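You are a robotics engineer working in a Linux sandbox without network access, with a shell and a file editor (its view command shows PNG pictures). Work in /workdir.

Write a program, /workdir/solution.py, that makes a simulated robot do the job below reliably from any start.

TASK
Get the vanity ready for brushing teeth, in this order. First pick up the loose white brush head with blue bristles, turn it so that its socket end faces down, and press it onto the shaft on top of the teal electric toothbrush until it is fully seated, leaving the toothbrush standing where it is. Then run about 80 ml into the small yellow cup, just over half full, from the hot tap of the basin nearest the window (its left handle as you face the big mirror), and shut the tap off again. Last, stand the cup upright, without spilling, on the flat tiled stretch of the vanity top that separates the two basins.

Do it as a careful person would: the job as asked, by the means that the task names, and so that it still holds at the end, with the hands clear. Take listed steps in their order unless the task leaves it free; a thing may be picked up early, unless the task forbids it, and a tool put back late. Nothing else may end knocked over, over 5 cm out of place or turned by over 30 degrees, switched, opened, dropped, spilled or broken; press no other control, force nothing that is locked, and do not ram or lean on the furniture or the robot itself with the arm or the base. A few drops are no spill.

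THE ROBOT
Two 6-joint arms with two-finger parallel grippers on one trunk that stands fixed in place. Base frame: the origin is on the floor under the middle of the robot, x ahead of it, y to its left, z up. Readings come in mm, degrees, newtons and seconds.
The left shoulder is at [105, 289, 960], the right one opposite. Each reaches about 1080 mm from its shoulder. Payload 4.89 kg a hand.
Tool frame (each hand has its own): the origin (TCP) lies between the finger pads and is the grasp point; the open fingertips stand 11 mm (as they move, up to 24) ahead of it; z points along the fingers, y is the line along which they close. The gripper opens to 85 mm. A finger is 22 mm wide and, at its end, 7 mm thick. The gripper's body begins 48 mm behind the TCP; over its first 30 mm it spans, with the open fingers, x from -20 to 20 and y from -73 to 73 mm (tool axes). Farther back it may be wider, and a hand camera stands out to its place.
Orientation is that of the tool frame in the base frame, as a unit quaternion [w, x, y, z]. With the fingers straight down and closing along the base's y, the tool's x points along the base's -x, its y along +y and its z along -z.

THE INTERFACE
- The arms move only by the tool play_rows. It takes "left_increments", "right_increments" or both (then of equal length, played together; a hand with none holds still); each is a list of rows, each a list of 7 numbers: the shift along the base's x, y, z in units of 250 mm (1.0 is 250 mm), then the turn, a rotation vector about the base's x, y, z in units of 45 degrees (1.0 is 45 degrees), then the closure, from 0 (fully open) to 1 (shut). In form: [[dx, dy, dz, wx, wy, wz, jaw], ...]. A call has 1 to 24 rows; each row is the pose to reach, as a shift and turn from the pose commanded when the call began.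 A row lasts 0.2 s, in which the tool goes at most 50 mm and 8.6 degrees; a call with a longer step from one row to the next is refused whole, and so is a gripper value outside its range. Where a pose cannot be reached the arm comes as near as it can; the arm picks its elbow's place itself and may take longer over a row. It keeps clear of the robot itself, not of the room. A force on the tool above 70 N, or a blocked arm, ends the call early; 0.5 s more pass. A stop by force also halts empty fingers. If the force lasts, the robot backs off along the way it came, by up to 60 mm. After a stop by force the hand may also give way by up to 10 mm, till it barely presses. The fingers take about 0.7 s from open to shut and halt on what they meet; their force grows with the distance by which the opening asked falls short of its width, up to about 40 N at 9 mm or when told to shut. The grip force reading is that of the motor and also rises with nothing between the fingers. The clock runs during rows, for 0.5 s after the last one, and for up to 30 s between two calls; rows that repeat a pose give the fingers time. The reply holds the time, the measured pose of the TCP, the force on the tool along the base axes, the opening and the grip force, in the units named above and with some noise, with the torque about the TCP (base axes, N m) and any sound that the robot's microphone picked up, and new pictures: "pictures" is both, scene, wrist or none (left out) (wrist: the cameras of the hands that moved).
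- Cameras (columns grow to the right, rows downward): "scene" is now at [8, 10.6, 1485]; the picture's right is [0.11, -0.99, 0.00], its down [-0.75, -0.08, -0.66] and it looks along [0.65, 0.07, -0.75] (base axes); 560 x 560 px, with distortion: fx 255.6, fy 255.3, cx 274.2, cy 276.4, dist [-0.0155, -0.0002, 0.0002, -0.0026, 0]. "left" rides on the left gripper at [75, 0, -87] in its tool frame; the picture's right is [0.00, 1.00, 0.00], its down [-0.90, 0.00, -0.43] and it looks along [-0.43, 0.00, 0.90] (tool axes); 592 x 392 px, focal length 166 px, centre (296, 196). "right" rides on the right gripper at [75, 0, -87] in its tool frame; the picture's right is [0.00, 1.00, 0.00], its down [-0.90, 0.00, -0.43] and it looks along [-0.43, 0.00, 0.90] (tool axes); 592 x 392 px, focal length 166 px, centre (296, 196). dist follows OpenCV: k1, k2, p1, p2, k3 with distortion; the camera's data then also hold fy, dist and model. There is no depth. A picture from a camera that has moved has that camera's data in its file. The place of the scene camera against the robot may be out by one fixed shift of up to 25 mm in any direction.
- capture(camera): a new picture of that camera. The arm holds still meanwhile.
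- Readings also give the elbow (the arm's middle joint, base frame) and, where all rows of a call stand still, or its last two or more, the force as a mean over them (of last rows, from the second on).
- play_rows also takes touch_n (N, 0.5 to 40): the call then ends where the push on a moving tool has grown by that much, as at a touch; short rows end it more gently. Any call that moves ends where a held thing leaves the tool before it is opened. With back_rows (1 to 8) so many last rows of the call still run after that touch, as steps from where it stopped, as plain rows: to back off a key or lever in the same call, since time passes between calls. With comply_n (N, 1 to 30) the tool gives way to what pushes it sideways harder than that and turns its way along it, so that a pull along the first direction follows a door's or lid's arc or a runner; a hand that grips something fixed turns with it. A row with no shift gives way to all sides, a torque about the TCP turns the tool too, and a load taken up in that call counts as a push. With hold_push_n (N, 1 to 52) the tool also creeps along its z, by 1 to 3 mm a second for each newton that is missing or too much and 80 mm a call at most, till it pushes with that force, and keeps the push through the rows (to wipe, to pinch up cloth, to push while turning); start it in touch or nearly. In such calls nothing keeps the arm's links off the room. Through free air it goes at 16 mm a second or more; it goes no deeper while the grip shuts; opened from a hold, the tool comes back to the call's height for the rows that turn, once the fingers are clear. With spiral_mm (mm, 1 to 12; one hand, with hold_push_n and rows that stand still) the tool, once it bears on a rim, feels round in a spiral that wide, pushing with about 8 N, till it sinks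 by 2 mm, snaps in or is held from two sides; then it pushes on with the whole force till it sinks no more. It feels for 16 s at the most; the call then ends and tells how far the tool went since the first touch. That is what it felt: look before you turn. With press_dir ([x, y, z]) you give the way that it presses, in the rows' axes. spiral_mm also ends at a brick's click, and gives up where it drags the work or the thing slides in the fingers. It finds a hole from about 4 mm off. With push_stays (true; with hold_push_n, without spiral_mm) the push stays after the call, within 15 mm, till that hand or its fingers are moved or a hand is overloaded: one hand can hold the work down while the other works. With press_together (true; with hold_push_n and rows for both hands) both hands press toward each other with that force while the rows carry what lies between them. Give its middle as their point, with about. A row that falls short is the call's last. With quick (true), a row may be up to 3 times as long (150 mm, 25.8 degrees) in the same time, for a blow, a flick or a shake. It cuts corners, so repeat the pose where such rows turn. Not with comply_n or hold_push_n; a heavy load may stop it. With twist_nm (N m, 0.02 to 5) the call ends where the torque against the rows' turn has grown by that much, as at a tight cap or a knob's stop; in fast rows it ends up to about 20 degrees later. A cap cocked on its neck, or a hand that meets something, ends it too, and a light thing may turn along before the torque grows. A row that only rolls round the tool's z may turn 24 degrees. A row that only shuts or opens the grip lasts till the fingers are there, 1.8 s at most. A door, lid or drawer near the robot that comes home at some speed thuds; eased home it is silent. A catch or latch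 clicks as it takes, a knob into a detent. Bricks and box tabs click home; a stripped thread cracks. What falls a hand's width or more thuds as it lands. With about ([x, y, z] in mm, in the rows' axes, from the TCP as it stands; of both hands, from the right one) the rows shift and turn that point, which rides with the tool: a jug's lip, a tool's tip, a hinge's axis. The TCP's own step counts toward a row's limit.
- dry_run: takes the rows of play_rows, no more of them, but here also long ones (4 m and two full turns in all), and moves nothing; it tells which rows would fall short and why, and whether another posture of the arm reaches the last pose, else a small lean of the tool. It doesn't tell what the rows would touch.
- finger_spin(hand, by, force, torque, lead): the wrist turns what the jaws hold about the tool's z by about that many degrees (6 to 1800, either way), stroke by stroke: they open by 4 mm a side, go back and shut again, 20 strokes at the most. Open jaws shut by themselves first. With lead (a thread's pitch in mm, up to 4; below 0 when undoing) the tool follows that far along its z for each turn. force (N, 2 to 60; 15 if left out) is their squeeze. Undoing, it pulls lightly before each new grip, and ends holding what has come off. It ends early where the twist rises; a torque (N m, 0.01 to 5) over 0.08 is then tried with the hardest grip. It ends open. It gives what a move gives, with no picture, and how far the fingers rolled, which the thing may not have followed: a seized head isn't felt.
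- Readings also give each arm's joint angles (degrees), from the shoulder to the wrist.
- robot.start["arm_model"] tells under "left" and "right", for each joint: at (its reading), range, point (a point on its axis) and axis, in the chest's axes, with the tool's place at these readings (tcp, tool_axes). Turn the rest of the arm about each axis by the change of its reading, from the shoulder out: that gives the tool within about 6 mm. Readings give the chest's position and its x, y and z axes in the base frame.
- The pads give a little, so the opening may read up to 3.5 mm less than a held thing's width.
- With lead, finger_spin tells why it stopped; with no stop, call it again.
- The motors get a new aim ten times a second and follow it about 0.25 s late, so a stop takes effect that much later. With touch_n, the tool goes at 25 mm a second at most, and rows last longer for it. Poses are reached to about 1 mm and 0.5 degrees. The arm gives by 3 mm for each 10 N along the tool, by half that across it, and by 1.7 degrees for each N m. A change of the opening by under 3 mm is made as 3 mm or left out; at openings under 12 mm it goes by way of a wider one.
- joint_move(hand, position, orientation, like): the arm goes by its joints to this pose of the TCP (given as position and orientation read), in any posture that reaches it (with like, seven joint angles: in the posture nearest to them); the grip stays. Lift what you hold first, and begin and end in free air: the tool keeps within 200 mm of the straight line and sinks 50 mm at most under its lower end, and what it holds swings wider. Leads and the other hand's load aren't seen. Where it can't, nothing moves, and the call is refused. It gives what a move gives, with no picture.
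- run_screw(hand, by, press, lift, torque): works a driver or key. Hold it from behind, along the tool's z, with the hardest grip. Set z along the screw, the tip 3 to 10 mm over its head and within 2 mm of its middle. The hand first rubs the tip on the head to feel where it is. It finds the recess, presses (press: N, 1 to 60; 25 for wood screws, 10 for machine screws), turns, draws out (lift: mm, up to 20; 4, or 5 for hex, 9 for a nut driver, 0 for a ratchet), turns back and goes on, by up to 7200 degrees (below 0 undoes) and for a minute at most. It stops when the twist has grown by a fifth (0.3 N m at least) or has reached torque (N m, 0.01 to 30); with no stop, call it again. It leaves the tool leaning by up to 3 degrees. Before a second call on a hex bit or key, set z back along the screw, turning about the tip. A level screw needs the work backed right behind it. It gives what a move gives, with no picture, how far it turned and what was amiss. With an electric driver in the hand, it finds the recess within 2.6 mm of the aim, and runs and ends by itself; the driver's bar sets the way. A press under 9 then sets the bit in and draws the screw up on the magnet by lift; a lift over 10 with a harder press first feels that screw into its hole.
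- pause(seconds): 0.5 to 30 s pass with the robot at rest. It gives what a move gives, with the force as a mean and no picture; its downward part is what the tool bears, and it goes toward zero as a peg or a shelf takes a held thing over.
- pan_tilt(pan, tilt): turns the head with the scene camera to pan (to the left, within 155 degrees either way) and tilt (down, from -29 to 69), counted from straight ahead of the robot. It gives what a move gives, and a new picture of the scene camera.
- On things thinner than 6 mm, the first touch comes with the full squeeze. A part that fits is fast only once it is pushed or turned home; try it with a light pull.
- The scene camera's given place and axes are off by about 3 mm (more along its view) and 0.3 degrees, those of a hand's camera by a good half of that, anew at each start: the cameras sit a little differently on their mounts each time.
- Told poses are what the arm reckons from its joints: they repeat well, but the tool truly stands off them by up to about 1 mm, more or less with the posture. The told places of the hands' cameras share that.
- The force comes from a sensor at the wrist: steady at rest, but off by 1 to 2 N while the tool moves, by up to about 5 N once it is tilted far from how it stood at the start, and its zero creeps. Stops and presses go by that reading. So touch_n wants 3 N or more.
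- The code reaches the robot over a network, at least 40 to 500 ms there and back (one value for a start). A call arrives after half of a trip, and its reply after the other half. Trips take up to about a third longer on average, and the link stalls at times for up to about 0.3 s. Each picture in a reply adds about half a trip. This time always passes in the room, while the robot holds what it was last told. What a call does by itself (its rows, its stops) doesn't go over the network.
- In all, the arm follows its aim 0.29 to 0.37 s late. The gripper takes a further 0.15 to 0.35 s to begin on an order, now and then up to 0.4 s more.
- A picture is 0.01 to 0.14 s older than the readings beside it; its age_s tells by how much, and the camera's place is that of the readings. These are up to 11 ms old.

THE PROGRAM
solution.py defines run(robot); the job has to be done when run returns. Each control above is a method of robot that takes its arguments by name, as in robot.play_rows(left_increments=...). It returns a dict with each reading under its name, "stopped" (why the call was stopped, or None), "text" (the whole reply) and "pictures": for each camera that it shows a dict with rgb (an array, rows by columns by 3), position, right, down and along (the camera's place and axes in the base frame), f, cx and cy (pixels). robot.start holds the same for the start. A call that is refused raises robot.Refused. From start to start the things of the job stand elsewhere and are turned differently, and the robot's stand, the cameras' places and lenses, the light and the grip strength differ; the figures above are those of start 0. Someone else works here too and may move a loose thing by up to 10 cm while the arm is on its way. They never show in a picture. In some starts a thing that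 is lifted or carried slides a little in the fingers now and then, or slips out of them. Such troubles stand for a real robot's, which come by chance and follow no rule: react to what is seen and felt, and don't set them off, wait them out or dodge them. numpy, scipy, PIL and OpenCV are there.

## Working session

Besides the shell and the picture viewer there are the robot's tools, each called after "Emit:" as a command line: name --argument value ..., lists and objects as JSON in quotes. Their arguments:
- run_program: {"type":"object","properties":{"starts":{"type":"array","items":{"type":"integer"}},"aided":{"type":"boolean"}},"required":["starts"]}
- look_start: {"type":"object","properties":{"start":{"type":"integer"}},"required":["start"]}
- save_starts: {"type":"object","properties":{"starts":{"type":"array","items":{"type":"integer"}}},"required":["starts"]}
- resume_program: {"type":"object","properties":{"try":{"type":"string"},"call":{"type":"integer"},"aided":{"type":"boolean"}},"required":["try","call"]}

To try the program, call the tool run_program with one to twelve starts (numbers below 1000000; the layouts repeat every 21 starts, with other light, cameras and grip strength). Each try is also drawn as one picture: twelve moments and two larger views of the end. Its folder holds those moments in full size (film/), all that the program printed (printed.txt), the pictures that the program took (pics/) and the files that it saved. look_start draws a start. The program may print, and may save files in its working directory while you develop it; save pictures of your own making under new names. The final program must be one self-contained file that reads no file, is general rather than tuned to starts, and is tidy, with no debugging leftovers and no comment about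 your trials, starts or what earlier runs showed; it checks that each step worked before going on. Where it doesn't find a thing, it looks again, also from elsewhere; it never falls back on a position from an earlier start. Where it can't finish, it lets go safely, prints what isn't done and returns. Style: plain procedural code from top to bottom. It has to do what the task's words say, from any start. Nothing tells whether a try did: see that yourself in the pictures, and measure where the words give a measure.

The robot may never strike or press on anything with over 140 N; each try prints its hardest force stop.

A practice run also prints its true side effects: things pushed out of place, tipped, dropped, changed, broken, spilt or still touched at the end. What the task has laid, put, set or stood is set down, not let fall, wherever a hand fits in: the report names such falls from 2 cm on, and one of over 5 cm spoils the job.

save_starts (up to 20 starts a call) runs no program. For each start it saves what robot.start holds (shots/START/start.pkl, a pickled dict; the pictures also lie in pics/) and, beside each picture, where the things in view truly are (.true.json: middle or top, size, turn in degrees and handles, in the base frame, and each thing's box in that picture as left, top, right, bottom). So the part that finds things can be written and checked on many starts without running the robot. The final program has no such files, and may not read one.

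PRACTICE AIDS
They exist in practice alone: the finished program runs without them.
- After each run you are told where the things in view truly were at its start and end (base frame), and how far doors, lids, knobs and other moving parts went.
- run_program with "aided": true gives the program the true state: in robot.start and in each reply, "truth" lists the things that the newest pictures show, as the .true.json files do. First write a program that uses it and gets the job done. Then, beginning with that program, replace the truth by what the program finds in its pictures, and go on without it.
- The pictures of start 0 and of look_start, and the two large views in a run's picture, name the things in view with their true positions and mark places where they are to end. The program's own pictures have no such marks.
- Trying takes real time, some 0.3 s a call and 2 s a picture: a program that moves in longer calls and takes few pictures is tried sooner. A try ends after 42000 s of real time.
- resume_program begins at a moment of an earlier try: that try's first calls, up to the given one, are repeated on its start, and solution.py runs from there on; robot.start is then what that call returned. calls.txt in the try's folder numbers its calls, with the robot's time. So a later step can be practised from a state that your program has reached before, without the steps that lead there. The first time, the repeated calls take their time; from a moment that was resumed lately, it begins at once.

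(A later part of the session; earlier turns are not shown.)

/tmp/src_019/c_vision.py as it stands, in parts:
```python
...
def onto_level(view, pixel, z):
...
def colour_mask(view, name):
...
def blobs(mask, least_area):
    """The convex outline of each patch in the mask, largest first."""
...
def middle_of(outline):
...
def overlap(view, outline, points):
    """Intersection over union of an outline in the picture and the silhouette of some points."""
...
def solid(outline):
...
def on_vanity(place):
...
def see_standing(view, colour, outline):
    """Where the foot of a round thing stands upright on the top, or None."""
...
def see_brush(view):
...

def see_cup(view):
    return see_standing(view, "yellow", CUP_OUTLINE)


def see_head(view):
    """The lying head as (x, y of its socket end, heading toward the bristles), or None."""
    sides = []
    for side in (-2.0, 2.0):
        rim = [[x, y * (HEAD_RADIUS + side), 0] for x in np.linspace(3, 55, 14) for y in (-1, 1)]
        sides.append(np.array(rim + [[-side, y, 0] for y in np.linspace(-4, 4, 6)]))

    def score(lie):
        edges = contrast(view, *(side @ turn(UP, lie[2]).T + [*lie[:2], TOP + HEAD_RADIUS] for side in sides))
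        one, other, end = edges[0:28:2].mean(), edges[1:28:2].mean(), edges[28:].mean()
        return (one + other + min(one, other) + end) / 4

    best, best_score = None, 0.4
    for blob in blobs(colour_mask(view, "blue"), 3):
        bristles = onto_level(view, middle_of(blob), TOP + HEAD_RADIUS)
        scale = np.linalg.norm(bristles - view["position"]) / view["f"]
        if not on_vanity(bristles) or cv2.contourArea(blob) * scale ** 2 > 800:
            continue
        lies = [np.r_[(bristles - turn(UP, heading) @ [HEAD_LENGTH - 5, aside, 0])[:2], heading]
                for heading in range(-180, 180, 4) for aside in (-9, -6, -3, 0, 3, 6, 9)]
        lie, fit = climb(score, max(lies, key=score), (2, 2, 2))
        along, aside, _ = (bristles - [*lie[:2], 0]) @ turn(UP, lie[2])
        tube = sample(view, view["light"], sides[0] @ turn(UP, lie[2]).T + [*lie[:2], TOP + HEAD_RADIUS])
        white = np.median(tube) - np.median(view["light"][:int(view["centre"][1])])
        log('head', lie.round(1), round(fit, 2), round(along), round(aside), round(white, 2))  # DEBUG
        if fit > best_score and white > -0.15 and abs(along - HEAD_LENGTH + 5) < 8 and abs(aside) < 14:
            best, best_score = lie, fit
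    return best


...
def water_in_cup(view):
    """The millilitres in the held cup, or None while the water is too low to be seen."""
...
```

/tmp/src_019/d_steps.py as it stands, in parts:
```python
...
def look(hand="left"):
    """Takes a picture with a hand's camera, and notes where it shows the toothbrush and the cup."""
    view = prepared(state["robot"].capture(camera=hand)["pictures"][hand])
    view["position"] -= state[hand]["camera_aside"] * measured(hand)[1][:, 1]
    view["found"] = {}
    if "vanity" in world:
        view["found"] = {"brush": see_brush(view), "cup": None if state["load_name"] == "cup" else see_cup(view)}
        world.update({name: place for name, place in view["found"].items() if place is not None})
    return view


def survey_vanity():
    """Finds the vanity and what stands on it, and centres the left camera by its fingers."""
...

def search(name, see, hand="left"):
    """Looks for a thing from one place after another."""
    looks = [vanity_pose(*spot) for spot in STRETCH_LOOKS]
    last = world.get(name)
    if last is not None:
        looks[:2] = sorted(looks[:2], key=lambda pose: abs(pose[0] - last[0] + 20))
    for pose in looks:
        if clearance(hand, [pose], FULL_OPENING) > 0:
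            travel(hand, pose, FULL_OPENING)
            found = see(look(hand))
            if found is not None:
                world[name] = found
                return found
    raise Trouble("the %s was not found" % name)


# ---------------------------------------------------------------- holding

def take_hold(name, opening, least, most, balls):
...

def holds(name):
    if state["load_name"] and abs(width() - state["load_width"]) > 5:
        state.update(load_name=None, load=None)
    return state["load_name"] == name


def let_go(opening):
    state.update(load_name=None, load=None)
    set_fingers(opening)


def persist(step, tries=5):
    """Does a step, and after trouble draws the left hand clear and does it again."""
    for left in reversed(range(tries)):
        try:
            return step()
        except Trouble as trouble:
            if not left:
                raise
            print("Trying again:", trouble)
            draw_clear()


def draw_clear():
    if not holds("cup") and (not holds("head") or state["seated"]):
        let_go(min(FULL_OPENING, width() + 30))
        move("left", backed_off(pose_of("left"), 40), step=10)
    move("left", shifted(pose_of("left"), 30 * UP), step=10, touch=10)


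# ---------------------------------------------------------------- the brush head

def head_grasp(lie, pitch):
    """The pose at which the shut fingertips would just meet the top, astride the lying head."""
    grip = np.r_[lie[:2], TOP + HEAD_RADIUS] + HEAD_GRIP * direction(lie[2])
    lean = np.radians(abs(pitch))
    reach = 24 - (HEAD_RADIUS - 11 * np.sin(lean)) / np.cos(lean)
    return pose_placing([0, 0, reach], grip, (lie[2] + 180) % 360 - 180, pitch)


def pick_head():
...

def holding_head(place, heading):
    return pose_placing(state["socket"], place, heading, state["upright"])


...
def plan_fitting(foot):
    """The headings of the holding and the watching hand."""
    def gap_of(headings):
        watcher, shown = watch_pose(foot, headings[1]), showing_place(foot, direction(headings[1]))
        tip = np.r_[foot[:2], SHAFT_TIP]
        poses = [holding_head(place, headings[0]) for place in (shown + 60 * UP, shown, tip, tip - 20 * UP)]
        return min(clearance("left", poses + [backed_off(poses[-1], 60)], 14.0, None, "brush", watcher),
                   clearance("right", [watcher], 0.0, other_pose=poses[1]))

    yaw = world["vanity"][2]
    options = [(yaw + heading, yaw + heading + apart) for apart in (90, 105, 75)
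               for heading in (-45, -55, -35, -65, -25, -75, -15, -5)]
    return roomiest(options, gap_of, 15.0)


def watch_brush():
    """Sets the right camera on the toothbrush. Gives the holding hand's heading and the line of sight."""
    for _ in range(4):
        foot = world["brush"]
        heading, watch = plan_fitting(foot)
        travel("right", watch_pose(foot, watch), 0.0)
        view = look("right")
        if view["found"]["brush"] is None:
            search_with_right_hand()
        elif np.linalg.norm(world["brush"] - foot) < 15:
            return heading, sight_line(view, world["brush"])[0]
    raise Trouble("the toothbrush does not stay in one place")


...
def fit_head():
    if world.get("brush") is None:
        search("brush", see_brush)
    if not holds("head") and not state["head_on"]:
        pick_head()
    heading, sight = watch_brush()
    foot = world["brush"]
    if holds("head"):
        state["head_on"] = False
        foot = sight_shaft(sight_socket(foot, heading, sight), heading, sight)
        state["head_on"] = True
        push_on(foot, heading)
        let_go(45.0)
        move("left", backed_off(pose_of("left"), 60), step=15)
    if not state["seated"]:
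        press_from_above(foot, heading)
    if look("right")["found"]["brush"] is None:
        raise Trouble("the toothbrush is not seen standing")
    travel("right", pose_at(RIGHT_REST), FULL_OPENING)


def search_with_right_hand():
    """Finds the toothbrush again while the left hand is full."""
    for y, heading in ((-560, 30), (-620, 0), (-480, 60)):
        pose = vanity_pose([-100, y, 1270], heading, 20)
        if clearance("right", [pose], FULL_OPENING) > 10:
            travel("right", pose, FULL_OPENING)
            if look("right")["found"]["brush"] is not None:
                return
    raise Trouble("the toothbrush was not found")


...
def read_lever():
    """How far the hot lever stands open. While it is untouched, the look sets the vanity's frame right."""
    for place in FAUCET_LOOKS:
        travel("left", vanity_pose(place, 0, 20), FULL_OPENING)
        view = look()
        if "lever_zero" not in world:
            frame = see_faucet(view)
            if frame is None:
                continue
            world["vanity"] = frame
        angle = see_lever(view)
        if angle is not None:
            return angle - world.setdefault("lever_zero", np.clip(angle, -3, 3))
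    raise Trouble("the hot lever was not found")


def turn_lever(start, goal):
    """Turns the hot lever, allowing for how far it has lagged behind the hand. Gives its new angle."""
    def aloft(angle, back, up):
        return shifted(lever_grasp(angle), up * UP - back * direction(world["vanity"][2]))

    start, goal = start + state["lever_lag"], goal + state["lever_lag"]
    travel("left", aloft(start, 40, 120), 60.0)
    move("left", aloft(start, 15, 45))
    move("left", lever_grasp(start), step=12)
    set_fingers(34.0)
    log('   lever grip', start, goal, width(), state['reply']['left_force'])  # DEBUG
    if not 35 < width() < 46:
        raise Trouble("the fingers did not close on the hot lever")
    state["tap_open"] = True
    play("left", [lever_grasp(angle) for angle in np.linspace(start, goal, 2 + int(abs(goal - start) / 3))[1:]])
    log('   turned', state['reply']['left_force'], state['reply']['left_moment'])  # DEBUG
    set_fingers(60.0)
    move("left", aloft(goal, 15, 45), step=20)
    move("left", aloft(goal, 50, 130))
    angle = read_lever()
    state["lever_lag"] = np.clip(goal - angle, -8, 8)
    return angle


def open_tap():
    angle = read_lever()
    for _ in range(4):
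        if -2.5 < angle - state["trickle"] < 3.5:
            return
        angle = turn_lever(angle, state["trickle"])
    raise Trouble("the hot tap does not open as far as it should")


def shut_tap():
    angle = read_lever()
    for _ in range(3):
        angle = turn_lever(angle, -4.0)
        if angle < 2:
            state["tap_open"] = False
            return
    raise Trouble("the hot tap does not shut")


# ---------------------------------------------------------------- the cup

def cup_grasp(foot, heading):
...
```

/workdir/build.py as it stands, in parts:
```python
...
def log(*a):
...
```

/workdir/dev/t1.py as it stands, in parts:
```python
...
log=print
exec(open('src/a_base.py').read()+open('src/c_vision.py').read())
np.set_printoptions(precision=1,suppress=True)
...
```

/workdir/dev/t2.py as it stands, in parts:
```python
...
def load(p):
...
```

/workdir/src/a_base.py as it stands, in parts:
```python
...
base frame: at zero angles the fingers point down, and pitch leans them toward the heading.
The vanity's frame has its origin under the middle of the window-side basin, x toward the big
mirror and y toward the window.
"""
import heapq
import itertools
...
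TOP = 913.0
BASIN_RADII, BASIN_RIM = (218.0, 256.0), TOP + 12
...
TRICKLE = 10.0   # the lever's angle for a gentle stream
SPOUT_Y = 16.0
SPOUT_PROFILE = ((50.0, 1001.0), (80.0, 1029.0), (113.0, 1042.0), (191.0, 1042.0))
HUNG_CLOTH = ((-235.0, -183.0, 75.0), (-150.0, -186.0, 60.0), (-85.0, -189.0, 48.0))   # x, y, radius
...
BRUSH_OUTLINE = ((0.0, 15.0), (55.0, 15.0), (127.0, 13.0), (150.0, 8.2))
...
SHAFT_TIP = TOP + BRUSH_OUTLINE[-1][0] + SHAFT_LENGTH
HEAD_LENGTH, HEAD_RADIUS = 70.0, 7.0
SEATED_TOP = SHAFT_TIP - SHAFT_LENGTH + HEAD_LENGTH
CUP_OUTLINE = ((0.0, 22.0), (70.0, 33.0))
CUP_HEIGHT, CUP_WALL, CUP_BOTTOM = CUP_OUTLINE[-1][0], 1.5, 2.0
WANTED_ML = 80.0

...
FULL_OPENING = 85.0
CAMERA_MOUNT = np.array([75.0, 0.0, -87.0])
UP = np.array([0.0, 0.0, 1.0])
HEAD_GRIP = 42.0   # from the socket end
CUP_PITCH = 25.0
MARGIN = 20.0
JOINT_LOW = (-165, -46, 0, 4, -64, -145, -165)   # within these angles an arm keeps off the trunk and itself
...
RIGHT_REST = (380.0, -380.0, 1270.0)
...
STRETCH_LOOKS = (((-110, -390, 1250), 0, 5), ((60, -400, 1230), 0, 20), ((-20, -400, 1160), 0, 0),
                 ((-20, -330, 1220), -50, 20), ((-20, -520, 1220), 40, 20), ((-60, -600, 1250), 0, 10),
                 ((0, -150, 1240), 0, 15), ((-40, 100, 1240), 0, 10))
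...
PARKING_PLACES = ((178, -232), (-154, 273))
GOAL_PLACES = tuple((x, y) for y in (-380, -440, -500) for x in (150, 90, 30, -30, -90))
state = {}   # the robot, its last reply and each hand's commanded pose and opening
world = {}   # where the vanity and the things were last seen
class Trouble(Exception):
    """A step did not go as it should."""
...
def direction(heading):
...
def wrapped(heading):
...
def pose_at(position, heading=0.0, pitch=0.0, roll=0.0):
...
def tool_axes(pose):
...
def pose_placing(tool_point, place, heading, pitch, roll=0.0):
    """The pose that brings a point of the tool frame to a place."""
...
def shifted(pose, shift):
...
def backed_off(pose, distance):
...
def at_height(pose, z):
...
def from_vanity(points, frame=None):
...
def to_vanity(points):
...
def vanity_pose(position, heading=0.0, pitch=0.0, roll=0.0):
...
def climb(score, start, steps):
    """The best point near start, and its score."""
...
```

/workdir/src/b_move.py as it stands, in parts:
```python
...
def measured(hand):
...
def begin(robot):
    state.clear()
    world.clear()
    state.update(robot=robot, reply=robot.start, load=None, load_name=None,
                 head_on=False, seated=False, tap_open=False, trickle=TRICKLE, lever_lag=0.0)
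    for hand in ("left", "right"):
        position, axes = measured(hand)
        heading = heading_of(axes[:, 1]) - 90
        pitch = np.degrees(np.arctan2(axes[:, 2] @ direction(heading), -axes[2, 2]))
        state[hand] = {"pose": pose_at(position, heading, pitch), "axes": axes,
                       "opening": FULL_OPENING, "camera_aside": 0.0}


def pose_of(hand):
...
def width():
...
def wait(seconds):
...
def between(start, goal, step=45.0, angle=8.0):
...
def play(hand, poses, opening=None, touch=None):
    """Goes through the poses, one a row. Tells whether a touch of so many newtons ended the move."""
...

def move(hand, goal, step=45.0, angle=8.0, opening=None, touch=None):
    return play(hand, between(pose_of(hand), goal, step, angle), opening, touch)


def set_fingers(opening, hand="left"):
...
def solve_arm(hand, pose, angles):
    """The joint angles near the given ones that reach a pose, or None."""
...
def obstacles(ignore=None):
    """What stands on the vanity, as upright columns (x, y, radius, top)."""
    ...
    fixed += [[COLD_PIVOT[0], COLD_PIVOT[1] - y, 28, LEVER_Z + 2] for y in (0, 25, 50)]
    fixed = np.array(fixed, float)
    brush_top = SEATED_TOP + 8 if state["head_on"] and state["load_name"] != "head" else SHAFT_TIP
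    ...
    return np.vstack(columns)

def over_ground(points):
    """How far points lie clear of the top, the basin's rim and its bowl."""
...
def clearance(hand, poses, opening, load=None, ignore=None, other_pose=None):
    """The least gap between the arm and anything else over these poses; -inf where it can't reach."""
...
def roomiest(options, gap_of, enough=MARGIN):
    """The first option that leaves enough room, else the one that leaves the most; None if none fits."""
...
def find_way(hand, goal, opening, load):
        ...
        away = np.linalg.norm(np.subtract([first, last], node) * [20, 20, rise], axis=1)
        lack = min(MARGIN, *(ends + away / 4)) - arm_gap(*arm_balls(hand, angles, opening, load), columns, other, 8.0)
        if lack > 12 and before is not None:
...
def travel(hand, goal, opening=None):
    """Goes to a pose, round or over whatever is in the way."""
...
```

```bash
cd /workdir; python - <<'E'
p='src/a_base.py'; s=open(p).read()
s=s.replace('''HEAD_GRIP = 42.0   # from the socket end
CUP_PITCH = 25.0
''','''CUP_SLANT = 25.0   # of the fingers to the cup's axis
# Holds on the lying head, as (distance from its socket end, turn of the hand, pitch).
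FITTING_HOLDS = tuple((42, 0, pitch) for pitch in (-15, -20, -10, -26, -5))
OTHER_HOLDS = tuple((25, flip, pitch) for pitch in (0, 20, -20, 35, -35, 48, -48) for flip in (0, 180))
''')
s=s.replace('''WANTED_ML''','''CUP_LYING = 81.0   # the tilt of its axis when it lies on its side
WANTED_ML''')
s=s.replace("SPOUT_Y = 16.0\n","SPOUT_Y, STREAM_X = 16.0, 34.0\n")
s=s.replace('''The vanity's frame has''','''The cup's pose is that of a tool at the middle of its rim that points at its bottom.
The vanity's frame has''')
open(p,'w').write(s)

p='src/b_move.py'; s=open(p).read()
a=s.index('    fixed = np.array(fixed, float)'); b=s.index('def over_ground')
s=s[:a]+'''    if state["tap_open"]:
        fixed.append([STREAM_X, SPOUT_Y, 4, zs[0]])
    fixed = np.array(fixed, float)
    columns = [np.c_[from_vanity(fixed[:, :3])[:, :2], fixed[:, 2:]], world.get("clutter", np.zeros((0, 4)))]
    if "brush" in world and ignore != "brush":
        top = SEATED_TOP + 8 if state["head_on"] and state["load_name"] != "head" else SHAFT_TIP
        columns.append([[*world["brush"][:2], BRUSH_OUTLINE[0][1], top]])
    if "cup" in world and "cup" not in (ignore, state["load_name"]):
        x, y, z, _, pitch, _ = backed_off(world["cup"], -CUP_HEIGHT / 2)
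        columns.append([[x, y, CUP_OUTLINE[-1][1] + 12 * abs(np.sin(np.radians(pitch))), z + CUP_HEIGHT / 2]])
    return np.vstack(columns)


'''+s[b:]
s=s.replace("columns, other, 8.0)","columns, other, 12.0)")
s=s.replace('''    state.update(robot=robot, reply=robot.start, load=None, load_name=None,
                 head_on=False, seated=False, tap_open=False, trickle=TRICKLE, lever_lag=0.0)''','''    state.update(robot=robot, reply=robot.start, load=None, load_name=None, head_on=False, seated=False,
                 tap_open=False, lever=None, lever_lag=0.0, trickle=TRICKLE, flow=None, filled=False)''')
open(p,'w').write(s)

p='src/c_vision.py'; s=open(p).read()
a=s.index('def see_cup'); b=s.index('def see_head')
s=s[:a]+'''def see_standing_cup(view):
    foot = see_standing(view, "yellow", CUP_OUTLINE)
    return None if foot is None else pose_at(foot + CUP_HEIGHT * UP)


def cup_points(cup):
    return cup[:3] + (CUP_HEIGHT * UP - solid(CUP_OUTLINE)) @ tool_axes(cup).T


def cup_outline(view, cup):
    """The yellow outline where the cup should appear, or None."""
    shares = [(overlap(view, blob, cup_points(cup)), blob) for blob in blobs(colour_mask(view, "yellow"), 40)]
    share, outline = max(shares, key=lambda found: found[0], default=(0.0, None))
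    return outline if share > 0.05 else None


def fit_cup(sights, middle):
    """The cup's pose, standing or fallen, that best fits some pairs of view and outline, and how well."""
    def pose(values):
        return backed_off(pose_at(values[:3], *wrapped(values[3:])), CUP_HEIGHT / 2)

    def score(values):
        points = cup_points(pose(values))
        return np.mean([overlap(view, outline, points) for view, outline in sights])

    fits = [climb(score, np.r_[middle, heading, pitch], (10, 10, 10, 30, 30))
            for heading in (-135, -45, 45, 135) for pitch in (20, 85, 160)]
    values, fit = max(fits, key=lambda found: found[1])
    log('   cup fit', len(sights), pose(values), round(fit, 3), sorted(round(f, 3) for v, f in fits if tool_axes(pose(v))[:, 2] @ tool_axes(pose(values))[:, 2] < .8)[-1:])  # DEBUG
    return pose(values), fit


def see_cup(view):
    """The cup's rough pose, standing or fallen, or None."""
    for blob in blobs(colour_mask(view, "yellow"), 40)[:4]:
        middle = onto_level(view, middle_of(blob), TOP + 20)
        if on_vanity(middle):
            cup, fit = fit_cup([(view, blob)], middle)
            if fit > 0.85 and on_vanity(cup[:3]) and abs(cup[2] - TOP) < 170:
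                return cup
    return None


def see_cup_again(view, cup):
    """The cup's pose set right by a level shift, or None if it doesn't look as it did."""
    outline, points = cup_outline(view, cup), cup_points(cup)
    if outline is None:
        return None
    shift, fit = climb(lambda xy: overlap(view, outline, points + [*xy, 0]), np.zeros(2), (5, 5))
    log('   cup again', shift, round(fit, 2))  # DEBUG
    return shifted(cup, [*shift, 0]) if fit > 0.85 else None


'''+s[b:]
open(p,'w').write(s)

p='src/d_steps.py'; s=open(p).read()
s=s.replace('''    view["found"] = {}
    if "vanity" in world:
        view["found"] = {"brush": see_brush(view), "cup": None if state["load_name"] == "cup" else see_cup(view)}
        world.update({name: place for name, place in view["found"].items() if place is not None})
    return view
''','''    if "vanity" in world:
        found = {"brush": see_brush(view), "cup": see_standing_cup(view)}
        view["found"] = {name: place for name, place in found.items() if place is not None}
        world.update(view["found"])
    return view
''')
a=s.index('def search('); b=s.index('# ---------------------------------------------------------------- holding')
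s=s[:a]+'''def search(name, see):
    """Looks for a thing from one place after another, beginning near where it was last."""
    looks = [vanity_pose(*spot) for spot in STRETCH_LOOKS]
    if name in world:
        looks.sort(key=lambda pose: np.linalg.norm(pose[:2] - world[name][:2]))
    for pose in looks:
        if clearance("left", [pose], FULL_OPENING) > 5:
            travel("left", pose, FULL_OPENING)
            found = see(look())
            if found is not None:
                world[name] = found
                return found
    raise Trouble("the %s was not found" % name)


'''+s[b:]
a=s.index('def holds('); b=s.index('def holding_head')
s=s[:a]+'''def holds(name):
    if state["load_name"] and abs(width() - state["load_width"]) > 5:
        world[state["load_name"]] = at_height(pose_of("left"), TOP)
        state.update(load_name=None, load=None)
    return state["load_name"] == name


def lift(height):
    name = state["load_name"]
    move("left", shifted(pose_of("left"), height * UP), step=5)
    if not holds(name):
        raise Trouble("the %s did not come along" % name)


def let_go(opening):
    state.update(load_name=None, load=None)
    set_fingers(opening)


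def put_down(grasp, opening):
    """Carries the load to where the hand would have this pose, lowers it onto the top, lets go and draws back."""
    travel("left", shifted(grasp, 15 * UP))
    if not move("left", shifted(grasp, -18 * UP), step=2.5, touch=4):
        raise Trouble("the %s did not meet the top" % state["load_name"])
    log('   set down', pose_of('left')[2] - grasp[2])  # DEBUG
    let_go(opening)
    move("left", backed_off(pose_of("left"), 30), step=8)
    move("left", backed_off(grasp, 90), step=25)


def free_places(near):
    """Places on the flat top where a thing may be put for a while, nearest first."""
    places = from_vanity([[*place, TOP] for place in PARKING_PLACES + GOAL_PLACES])
    return sorted(places, key=lambda place: np.linalg.norm((place - near[:3])[:2]))


def all_headings(near):
    return sorted(range(-150, 151, 30), key=lambda heading: abs(heading - near))


def draw_clear():
    """Backs the left hand away from whatever it was at, keeping a load that it still has."""
    if not holds("cup") and (not holds("head") or state["seated"]):
        let_go(min(FULL_OPENING, width() + 30))
        move("left", backed_off(pose_of("left"), 40), step=10)
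    move("left", shifted(pose_of("left"), 30 * UP), step=10, touch=10)


def persist(step, tries=8):
    """Does a step, and after trouble draws the left hand clear and does it again."""
    for attempt in range(tries):
        try:
            if attempt:
                draw_clear()
            return step()
        except Trouble as trouble:
            print("Trouble:", trouble)
    raise Trouble("the trouble lasts")


# ---------------------------------------------------------------- taking the cup

def cup_grasp(cup, slant=CUP_SLANT):
    """The hand's pose on the cup: at its rim, or lower on it the more the fingers come from its bottom."""
    return backed_off(cup, -np.interp(abs(slant), (50, 130), (0, 50))) + [0, 0, 0, 0, slant, 0]


def cup_balls(slant):
    cup = pose_at(np.zeros(3))
    grasp = cup_grasp(cup, slant)
    return np.c_[(np.outer([16, 46], -UP) - grasp[:3]) @ tool_axes(grasp), [34, 27]]


def room_at_cup(cup, slant=CUP_SLANT):
    """The gap round the open hand at a cup with this pose, and on its way to and from it."""
    grasp = cup_grasp(cup, slant)
    return min(clearance("left", [backed_off(grasp, back) for back in (90, 45, 0)], FULL_OPENING, None, "cup"),
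               clearance("left", [shifted(grasp, z * UP) for z in (10, 30)], 66.0, cup_balls(slant), "cup"))


def upright_poses(rim):
    """The poses that an upright cup may be given, one for each heading that the hand may come from."""
    headings = (-20, -35, -5, -50, 10, -65, -80, 25, -95, 40, -110, 55, 70)
    return [pose_at(rim, heading + world["vanity"][2]) for heading in headings]


def locate_cup():
    """The cup's pose, standing or fallen, from pictures taken on three sides of it."""
    cup, sights = search("cup", see_cup), []
    middle = backed_off(cup, -CUP_HEIGHT / 2)[:3]
    for offset in ((-110, -130, 0), (-190, 0, -30), (-110, 130, 0), (-110, 0, 60), (-200, -130, 0), (-200, 130, 0)):
        pose = pose_placing(CAMERA_MOUNT, np.r_[middle[:2], TOP + 270] + offset, 0, 20)
        if len(sights) < 3 and clearance("left", [pose], FULL_OPENING) > 10:
            travel("left", pose, FULL_OPENING)
            view = look()
            outline = cup_outline(view, cup)
            if outline is not None and fit_cup([(view, outline)], middle)[1] > 0.88:
                sights.append((view, outline))
    if len(sights) > 1:
        cup, fit = fit_cup(sights, middle)
        if fit > 0.85:
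            world["cup"] = cup
            return cup
    raise Trouble("the cup is not seen well enough")


def take_cup(cup, slant=CUP_SLANT):
    """Closes in on the cup, looking twice on the way, grips it and lifts it a little."""
    travel("left", backed_off(cup_grasp(cup, slant), 90), FULL_OPENING)
    for back in (90, 35):
        move("left", backed_off(cup_grasp(cup, slant), back), step=20)
        before, cup = cup, see_cup_again(look(), cup)
        if cup is None or np.linalg.norm(cup - before) > 20:
            raise Trouble("the cup is no longer where it was")
    move("left", backed_off(cup_grasp(cup, slant), 30))
    if move("left", cup_grasp(cup, slant), step=4, touch=5):
        raise Trouble("a finger met the cup")
    take_hold("cup", 50.0 if slant == CUP_SLANT else 36.0, 44, 69, cup_balls(slant))
    state["slant"] = slant
    lift(15)


def pick_cup():
    cup = roomiest(upright_poses(world["cup"][:3]), room_at_cup)
    if cup is None:
        raise Trouble("there is no room for the hand at the cup")
    take_cup(cup)


def put_cup(options):
    """Sets the held cup down in the first of these poses that has room."""
    def gap_of(cup):
        return min(room_at_cup(cup, slant) for slant in (state["slant"], np.copysign(35, state["slant"])))

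    cup = roomiest(options, gap_of)
    if cup is None:
        raise Trouble("there is no room to set the cup down")
    put_down(cup_grasp(cup, state["slant"]), FULL_OPENING)
    world["cup"] = cup


def stand_cup(places):
    """Stands the held cup on one of these places of the vanity's frame, and makes sure that it stands."""
    put_cup([cup for place in places for cup in upright_poses(from_vanity([*place, TOP + CUP_HEIGHT]))])
    cup = world["cup"]
    seen = see_cup_again(look(), cup)
    if seen is None or np.linalg.norm(seen - cup) > 20:
        raise Trouble("the cup is not seen standing where it was set down")


def rest_cup():
    """Stands the cup down near the hand, or where its hold doesn't allow that, lays it ready for a better one."""
    slant, hand = state["slant"], pose_of("left")
    rests = ((0.0, CUP_HEIGHT), (-np.copysign(CUP_LYING, slant), CUP_OUTLINE[-1][1]))
    put_cup([pose_at(place + height * UP, heading, pitch) for pitch, height in rests if abs(slant + pitch) < 88
             for place in free_places(hand) for heading in all_headings(hand[3])])


def ready_cup():
    """Finds the cup, and moves it till it stands on the flat top with room for the hand."""
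    for _ in range(5):
        cup = locate_cup()
        x, y, _ = to_vanity(cup[:3])
        aspects = [cup, pose_at(cup[:3], wrapped(cup[3] + 180), -cup[4])]
        if abs(cup[4]) < 17:
            aspects = upright_poses(cup[:3])
            if np.hypot(x / BASIN_RADII[0], y / BASIN_RADII[1]) > 1 and max(map(room_at_cup, aspects)) > 3:
                world["cup"] = pose_at([*cup[:2], TOP + CUP_HEIGHT])
                return
        elif abs(cup[4]) > 163:
            aspects = [pose_at(cup[:3], heading, -180) for heading in all_headings(0)]
        options = [(aspect, pitch - aspect[4]) for aspect in aspects for pitch in range(-60, 61, 15)]
        options = sorted((option for option in options if abs(option[1]) < 140), key=lambda option: abs(abs(option[1]) - 40))
        hold = roomiest(options, lambda option: room_at_cup(*option), 12.0)
        if hold is None:
            raise Trouble("there is no room for the hand at the cup")
        log('   cup hold', *hold)  # DEBUG
        take_cup(*hold)
        rest_cup()
    raise Trouble("the cup does not come to stand")


# ---------------------------------------------------------------- the brush head

def head_grasp(lie, hold):
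    """The pose at which the shut fingertips would just meet the top, astride the lying head."""
    distance, flip, pitch = hold
    grip = np.r_[lie[:2], TOP + HEAD_RADIUS] + distance * direction(lie[2])
    lean = np.radians(abs(pitch))
    depth = 24 - (HEAD_RADIUS - 11 * np.sin(lean)) / np.cos(lean)
    return pose_placing([0, 0, depth], grip, wrapped(lie[2] + flip), pitch)


def room_at_head(lie, hold, load=None):
    return clearance("left", [shifted(head_grasp(lie, hold), z * UP) for z in (100, 50, 0)], 36.0, load)


def clear_cup_from(lie):
    """Parks the cup if it is what keeps the hand from the head."""
    if "cup" not in world or np.linalg.norm(world["cup"][:2] - lie[:2]) > 180:
        raise Trouble("there is no room for the hand at the head")
    ready_cup()
    pick_cup()
    stand_cup([place for place in PARKING_PLACES + GOAL_PLACES
               if np.linalg.norm(from_vanity([*place, 0])[:2] - lie[:2]) > 200])


def take_head(lie, hold):
    """Closes in on the head, looking twice on the way, grips it and notes its socket in the tool frame."""
    travel("left", shifted(head_grasp(lie, hold), 100 * UP), 36.0)
    for height in (100, 35):
        move("left", shifted(head_grasp(lie, hold), height * UP), step=20)
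        before, lie = lie, see_head(look())
        if lie is None or np.abs(wrapped(lie - before)).max() > 15:
            raise Trouble("the head is no longer where it was")
        lie[2] = before[2] + wrapped(lie[2] - before[2])
    grasp = head_grasp(lie, hold)
    move("left", shifted(grasp, 22 * UP), step=10, opening=32.0)
    if not move("left", shifted(grasp, -5 * UP), step=2.5, touch=4) or pose_of("left")[2] > grasp[2] + 5:
        raise Trouble("the fingers did not meet the top beside the head")
    log('   touched', pose_of('left')[2] - grasp[2], measured('left')[0][2] - grasp[2])  # DEBUG
    move("left", shifted(pose_of("left"), 1.2 * UP))
    set_fingers(0.0)
    if width() > 16.5:   # a finger has caught the bristles
        set_fingers(32.0)
        move("left", shifted(pose_of("left"), -5 * direction(lie[2])))
    axes = measured("left")[1]
    socket = (np.r_[lie[:2], TOP + HEAD_RADIUS] - shifted(grasp, UP)[:3]) @ axes * [1, 0, 1]
    along = direction(lie[2]) @ axes
    take_hold("head", 0.0, 10.5, 16.5, np.array([[*(socket + t * along), 9] for t in range(7, 70, 14)]))
    state.update(socket=socket, hold=hold, upright=90.0 + hold[2])
    lift(20)


def rest_head():
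    """Lays the held head down near the hand, where there is room to take it up for fitting."""
    hold, hand = state["hold"], pose_of("left")
    lies = [np.r_[place[:2] - HEAD_LENGTH / 2 * direction(heading)[:2], heading]
            for place in free_places(hand) for heading in (0, -45, 45, -90, 90)]
    lie = roomiest(lies, lambda lie: min(room_at_head(lie, hold, state["load"]), room_at_head(lie, FITTING_HOLDS[0])))
    if lie is None:
        raise Trouble("there is no room to lay the head down")
    put_down(head_grasp(lie, hold), 36.0)
    world["head"] = lie


def pick_head():
    """Takes the head off the top with a hold that suits the fitting, making room for that if need be."""
    travel("right", pose_at(RIGHT_REST), FULL_OPENING)
    for _ in range(4):
        lie = search("head", see_head)
        hold = roomiest(FITTING_HOLDS + OTHER_HOLDS, lambda hold: room_at_head(lie, hold), 4.0)
        log('   head hold', lie, hold)  # DEBUG
        if hold is None:
            clear_cup_from(lie)
            continue
        take_head(lie, hold)
        if hold in FITTING_HOLDS:
            return
        rest_head()
    raise Trouble("the head can't be taken as it lies")


'''+s[b:]
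s=s.replace('''    return roomiest(options, gap_of, 15.0)
''','''    headings = roomiest(options, gap_of, 15.0)
    if headings is None:
        raise Trouble("there is no room for the hands at the toothbrush")
    return headings
''')
s=s.replace('''        view = look("right")
        if view["found"]["brush"] is None:''','''        view = look("right")
        if "brush" not in view["found"]:''')
s=s.replace('''if look("right")["found"]["brush"] is None:''','''if "brush" not in look("right")["found"]:''')
s=s.replace('''if look("right")["found"]["brush"] is not None:''','''if "brush" in look("right")["found"]:''')
s=s.replace('''    if world.get("brush") is None:
        search("brush", see_brush)
    if not holds("head") and not state["head_on"]:
''','''    if holds("cup"):
        rest_cup()
    if holds("head") and state["hold"] not in FITTING_HOLDS:
        rest_head()
    if "brush" not in world:
        search("brush", see_brush)
    if not holds("head") and not state["head_on"]:
''')
s=s.replace('''        if angle is not None:
            return angle - world.setdefault("lever_zero", np.clip(angle, -3, 3))
''','''        if angle is not None:
            state["lever"] = angle - world.setdefault("lever_zero", np.clip(angle, -3, 3))
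            return state["lever"]
''')
s=s.replace('''    state["tap_open"] = True
''','''    state.update(tap_open=True, lever=None)
''')
s=s.replace('''def open_tap():
    angle = read_lever()
''','''def open_tap():
    angle = read_lever() if state["lever"] is None else state["lever"]
''')
s=s.replace('''        angle = turn_lever(angle, state["trickle"])
''','''        angle = turn_lever(angle, state["trickle"])
        state["flow"] = None
''') if False else s
a=s.index('# ---------------------------------------------------------------- the cup\n')
s=s[:a]+'''# ---------------------------------------------------------------- the water

def clock():
    return state["reply"]["time"]


def weigh_stream(amount):
    """Waits with the cup in the stream till it has gained about so many ml. Gives the flow in ml a second."""
    began, times, weights = clock() - 0.6, [], []
    while holds("cup"):
        wait(1.0)
        times.append(clock() - began)
        weights.append(-state["reply"]["left_mean force"][2] * 1000 / 9.81)
        flow = np.polyfit(times, weights, 1)[0] if len(times) > 3 else None
        log('   t', round(times[-1], 1), round(weights[-1], 1), flow)  # DEBUG
        if flow is not None and (flow * (times[-1] + 1) > amount or times[-1] > 12 and flow < 1.2):
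            return flow
    raise Trouble("the cup has slipped from the hand")


def catch_water():
    """Holds the cup in the stream, at last in short dips, till it is full enough. Gives what it holds."""
    under = vanity_pose([STREAM_X, SPOUT_Y, 940], 0, CUP_SLANT)
    beside = vanity_pose([STREAM_X - 50, SPOUT_Y, 940], 0, CUP_SLANT)
    travel("left", beside)
    volume = water_in_cup(look())
    if volume is None and state["flow"] is None:
        state["flow"] = 8.0
        move("left", under, step=15)
        state["flow"] = weigh_stream(60)
        move("left", beside, step=15)
    for _ in range(16):
        wait(1.0)
        volume = water_in_cup(look())
        log('volume', volume, 'flow', state['flow'])  # DEBUG
        if state["flow"] < 1.2 or (volume or 0) > WANTED_ML - 3:
            break
        seconds = (14 if volume is None else 0.9 * (WANTED_ML - volume)) / state["flow"]
        stay = [under] * int(np.clip((seconds - 0.5) / 0.2, 0, 16))
        play("left", between(beside, under, 13) + stay + between(under, beside, 13))
    return volume or 0.0


def fill_cup():
    if not holds("cup"):
        open_tap()
        pick_cup()
    volume = catch_water()
    state["filled"] = volume > WANTED_ML - 10
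    stand_cup(PARKING_PLACES)
    if not state["filled"]:
        state.update(trickle=state["trickle"] + 4, flow=None)
        raise Trouble("too little water comes into the cup")


def serve_cup():
    """Fills the cup, shuts the tap and stands the cup on the stretch, going on from wherever things are."""
    if holds("cup") and state["slant"] != CUP_SLANT:
        rest_cup()
    if not holds("cup"):
        ready_cup()
    if not state["filled"]:
        fill_cup()
    if state["tap_open"]:
        if holds("cup"):
            stand_cup(PARKING_PLACES)
        shut_tap()
    if not holds("cup"):
        pick_cup()
    volume = water_in_cup(look()) or 0.0
    log('volume in hand', volume)  # DEBUG
    state["filled"] = volume > WANTED_ML - 14
    stand_cup(GOAL_PLACES if state["filled"] else PARKING_PLACES)
    if not state["filled"]:
        raise Trouble("the cup has lost its water")
    print("The cup holds about %.0f ml." % volume)


# ---------------------------------------------------------------- the job

def leave_off():
    """Sets down what the hand holds, shuts the tap and draws both hands clear."""
    if holds("cup"):
        rest_cup()
    if holds("head"):
        rest_head()
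    if state["tap_open"]:
        shut_tap()
    travel("right", pose_at(RIGHT_REST), FULL_OPENING)
    travel("left", vanity_pose(*STRETCH_LOOKS[0]), FULL_OPENING)


def run(robot):
    begin(robot)
    placed = False
    try:
        survey_vanity()
        persist(fit_head)
        persist(serve_cup, 12)
        placed = True
    except (Trouble, robot.Refused) as trouble:
        print("Stopped:", trouble)
    try:
        if "vanity" in world:
            persist(leave_off, 4)
    except (Trouble, robot.Refused) as trouble:
        print("The hands are not clear:", trouble)
    steps = {"fitting the brush head": state["seated"], "filling the cup": state["filled"],
             "shutting the tap": not state["tap_open"], "standing the cup between the basins": placed}
    undone = [step for step, done in steps.items() if not done]
    print("Not done: " + ", ".join(undone) + "." if undone else "Done.")
'''
open(p,'w').write(s)
E
python build.py; python -m pyflakes solution.py 2>/dev/null | head; grep -n "CUP_PITCH\|HEAD_GRIP" solution.py
```

```text
(no output)
```

```bash
cd /workdir; python - <<'E'
p='src/d_steps.py'; s=open(p).read()
s=s.replace('''        lie[2] = before[2] + wrapped(lie[2] - before[2])
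''','')
s=s.replace('''    for attempt in range(tries):
        try:
            if attempt:
                draw_clear()
            return step()
        except Trouble as trouble:
            print("Trouble:", trouble)
''','''    for _ in range(tries):
        try:
            return step()
        except Trouble as trouble:
            print("Trouble:", trouble)
        with contextlib.suppress(Trouble):
            draw_clear()
''')
s=s.replace('''    volume = water_in_cup(look())
    if volume is None and state["flow"] is None:
        state["flow"] = 8.0
        move("left", under, step=15)
        state["flow"] = weigh_stream(60)
        move("left", beside, step=15)
''','''    if state["flow"] is None:
        state["flow"] = 8.0
        if water_in_cup(look()) is None:
            move("left", under, step=15)
            state["flow"] = weigh_stream(60)
            move("left", beside, step=15)
''')
s=s.replace('''(14 if volume is None else 0.9 * (WANTED_ML - volume)) / state["flow"]''','''(14 if volume is None else min(0.9 * (WANTED_ML - volume), 20)) / state["flow"]''')
s=s.replace('''            state["tap_open"] = False
''','''            state.update(tap_open=False, flow=None)
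''')
open(p,'w').write(s)
p='src/a_base.py'; s=open(p).read()
s=s.replace("import heapq","import contextlib\nimport heapq")
open(p,'w').write(s)
p='src/b_move.py'; s=open(p).read()
s=s.replace('''    return play(hand, between(pose_of(hand), goal, step, angle), opening, touch)''','''    """Goes straight to a pose near by."""
    start = pose_of(hand)
    goal = pose_at(goal[:3], start[3] + wrapped(goal[3] - start[3]), *goal[4:])
    return play(hand, between(start, goal, step), opening, touch)''').replace("def move(hand, goal, step=45.0, angle=8.0, opening","def move(hand, goal, step=45.0, opening")
open(p,'w').write(s)
E
python build.py; cat > dev/mock.py <<'E'
import sys,pickle,json,glob,time,types,numpy as np
sys.path.insert(0,'/workdir')
import solution as S
from scipy.spatial.transform import Rotation
np.set_printoptions(precision=0,suppress=True,linewidth=200)
L=[]; S.log=lambda *a: L.append(a)
def play(hand,poses,opening=None,touch=None):
    arm=S.state[hand]; q=S.state['reply'][hand+'_joint angles']
    if opening is not None: arm['opening']=opening
    for p in poses:
        q2=S.solve_arm(hand,p,q)
        if q2 is None: print('   !!IK',hand,p,np.round(q))
        else: q=q2
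    S.state['reply'][hand+'_joint angles']=q; arm.update(pose=poses[-1],axes=S.tool_axes(poses[-1]))
    S.state['reply'][hand+'_position']=poses[-1][:3]; x,y,z,w=Rotation.from_matrix(arm['axes']).as_quat(); S.state['reply'][hand+'_orientation']=[w,x,y,z]
    play.last=poses
    return touch is not None
S.play=play
def setup(s):
    st=pickle.load(open(f'/workdir/shots/{s}/start.pkl','rb')); S.begin(types.SimpleNamespace(start=st)); S.state['reply']=dict(st)
    T={}
    for f in glob.glob(f'/workdir/shots/{s}/**/*.true.json',recursive=True):
        d=json.load(open(f))
        for x in (d if isinstance(d,list) else d.get('things',d.get('truth'))): T[x['name']]=x
    return T
E
python - <<'E'
import sys; sys.path.insert(0,'/workdir/dev')
from mock import *
T=setup(0)
for k,v in T.items(): print(k,{a:b for a,b in v.items() if a in('centre','top','turn','size','yaw')}, list(v))
for s in range(21):
    T=setup(s); print(s,[ (k[:12],T[k].get('centre')) for k in T if 'tooth' in k or 'cup' in k or 'grey' in k])
E
```

```text
electric toothbrush {'centre': [688.0, 89.0, 996.0], 'size': [31.0, 31.0, 166.0], 'yaw': 119.0} ['name', 'centre', 'size', 'yaw', 'tilt', 'foot_top_z', 'box']
rinse cup {'centre': [775.0, 161.0, 948.0], 'size': [66.0, 66.0, 70.0], 'yaw': 59.0} ['name', 'centre', 'size', 'yaw', 'tilt', 'foot_top_z', 'box']
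vanity top {'top': [720.0, -60.0, 913.0], 'size': [480.0, 560.0], 'yaw': 0.0} ['name', 'top', 'size', 'yaw']
grey cleaning cloth {'centre': [529.0, 337.0, 926.0]} ['name', 'centre', 'corners', 'top_z', 'own_corners', 'lies_open', 'box']
orange cleaning cloth {'centre': [627.0, -101.0, 945.0]} ['name', 'centre', 'corners', 'top_z', 'own_corners', 'lies_open', 'box']
dish soap bottle lid {'centre': [694.0, -312.0, 1107.0]} ['name', 'centre', 'handles', 'moves', 'axis', 'pivot', 'now', 'shut_open']
0 [('electric too', [688.0, 89.0, 996.0]), ('rinse cup', [775.0, 161.0, 948.0]), ('grey cleanin', [529.0, 337.0, 926.0])]
1 [('electric too', [572.0, 113.0, 996.0]), ('rinse cup', [837.0, 278.0, 948.0]), ('grey cleanin', [529.0, 437.0, 926.0]), ('worn toothbr', [615.0, 287.0, 920.0])]
2 [('electric too', [855.0, 16.0, 996.0]), ('rinse cup', [815.0, 278.0, 948.0]), ('grey cleanin', [529.0, 387.0, 926.0]), ('worn toothbr', [615.0, 237.0, 920.0])]
3 [('electric too', [487.0, 211.0, 996.0]), ('rinse cup', [715.0, 83.0, 948.0]), ('grey cleanin', [529.0, 337.0, 926.0]), ('worn toothbr', [615.0, 187.0, 920.0])]
4 [('electric too', [700.0, 89.0, 996.0]), ('rinse cup', [716.0, 189.0, 948.0]), ('grey cleanin', [529.0, 387.0, 926.0]), ('worn toothbr', [615.0, 237.0, 920.0])]
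5 [('electric too', [705.0, 148.0, 996.0]), ('rinse cup', [795.0, 55.0, 948.0]), ('grey cleanin', [529.0, 337.0, 926.0])]
6 [('electric too', [539.0, 87.0, 996.0]), ('rinse cup', [867.0, 164.0, 948.0]), ('grey cleanin', [529.0, 387.0, 926.0]), ('worn toothbr', [615.0, 237.0, 920.0])]
7 [('electric too', [599.0, 82.0, 996.0]), ('rinse cup', [736.0, 228.0, 948.0]), ('grey cleanin', [529.0, 337.0, 926.0]), ('worn toothbr', [615.0, 187.0, 920.0])]
8 [('electric too', [488.0, 171.0, 996.0]), ('rinse cup', [833.0, 136.0, 948.0]), ('grey cleanin', [529.0, 337.0, 926.0]), ('worn toothbr', [615.0, 187.0, 920.0])]
9 [('electric too', [466.0, 81.0, 996.0]), ('rinse cup', [761.0, 260.0, 948.0]), ('grey cleanin', [479.0, 387.0, 926.0]), ('worn toothbr', [565.0, 237.0, 920.0])]
10 [('electric too', [795.0, -83.0, 996.0]), ('rinse cup', [725.0, 119.0, 948.0]), ('grey cleanin', [529.0, 337.0, 926.0])]
11 [('electric too', [511.0, 123.0, 996.0]), ('rinse cup', [793.0, 149.0, 948.0]), ('electric too', [506.0, 138.0, 1013.0]), ('grey cleanin', [479.0, 337.0, 926.0]), ('worn toothbr', [565.0, 187.0, 920.0])]
12 [('electric too', [550.0, 135.0, 996.0]), ('rinse cup', [838.0, 160.0, 948.0]), ('grey cleanin', [529.0, 437.0, 926.0])]
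13 [('electric too', [569.0, 87.0, 996.0]), ('rinse cup', [797.0, 99.0, 948.0]), ('grey cleanin', [479.0, 337.0, 926.0]), ('worn toothbr', [565.0, 187.0, 920.0])]
14 [('electric too', [700.0, 195.0, 996.0]), ('rinse cup', [757.0, 83.0, 948.0]), ('grey cleanin', [479.0, 337.0, 926.0]), ('worn toothbr', [565.0, 187.0, 920.0])]
15 [('electric too', [762.0, -50.0, 996.0]), ('rinse cup', [826.0, 122.0, 948.0]), ('grey cleanin', [529.0, 337.0, 926.0])]
16 [('electric too', [632.0, 23.0, 996.0]), ('rinse cup', [830.0, 58.0, 948.0]), ('grey cleanin', [529.0, 337.0, 926.0])]
17 [('electric too', [779.0, -21.0, 996.0]), ('rinse cup', [862.0, 227.0, 948.0]), ('grey cleanin', [529.0, 337.0, 926.0])]
18 [('electric too', [531.0, 106.0, 996.0]), ('rinse cup', [721.0, 174.0, 948.0]), ('grey cleanin', [529.0, 337.0, 926.0]), ('worn toothbr', [615.0, 187.0, 920.0])]
19 [('electric too', [507.0, 80.0, 996.0]), ('rinse cup', [797.0, 47.0, 948.0]), ('grey cleanin', [529.0, 337.0, 926.0])]
20 [('electric too', [446.0, 132.0, 996.0]), ('rinse cup', [799.0, 42.0, 948.0]), ('grey cleanin', [479.0, 337.0, 926.0]), ('worn toothbr', [565.0, 187.0, 920.0])]
```

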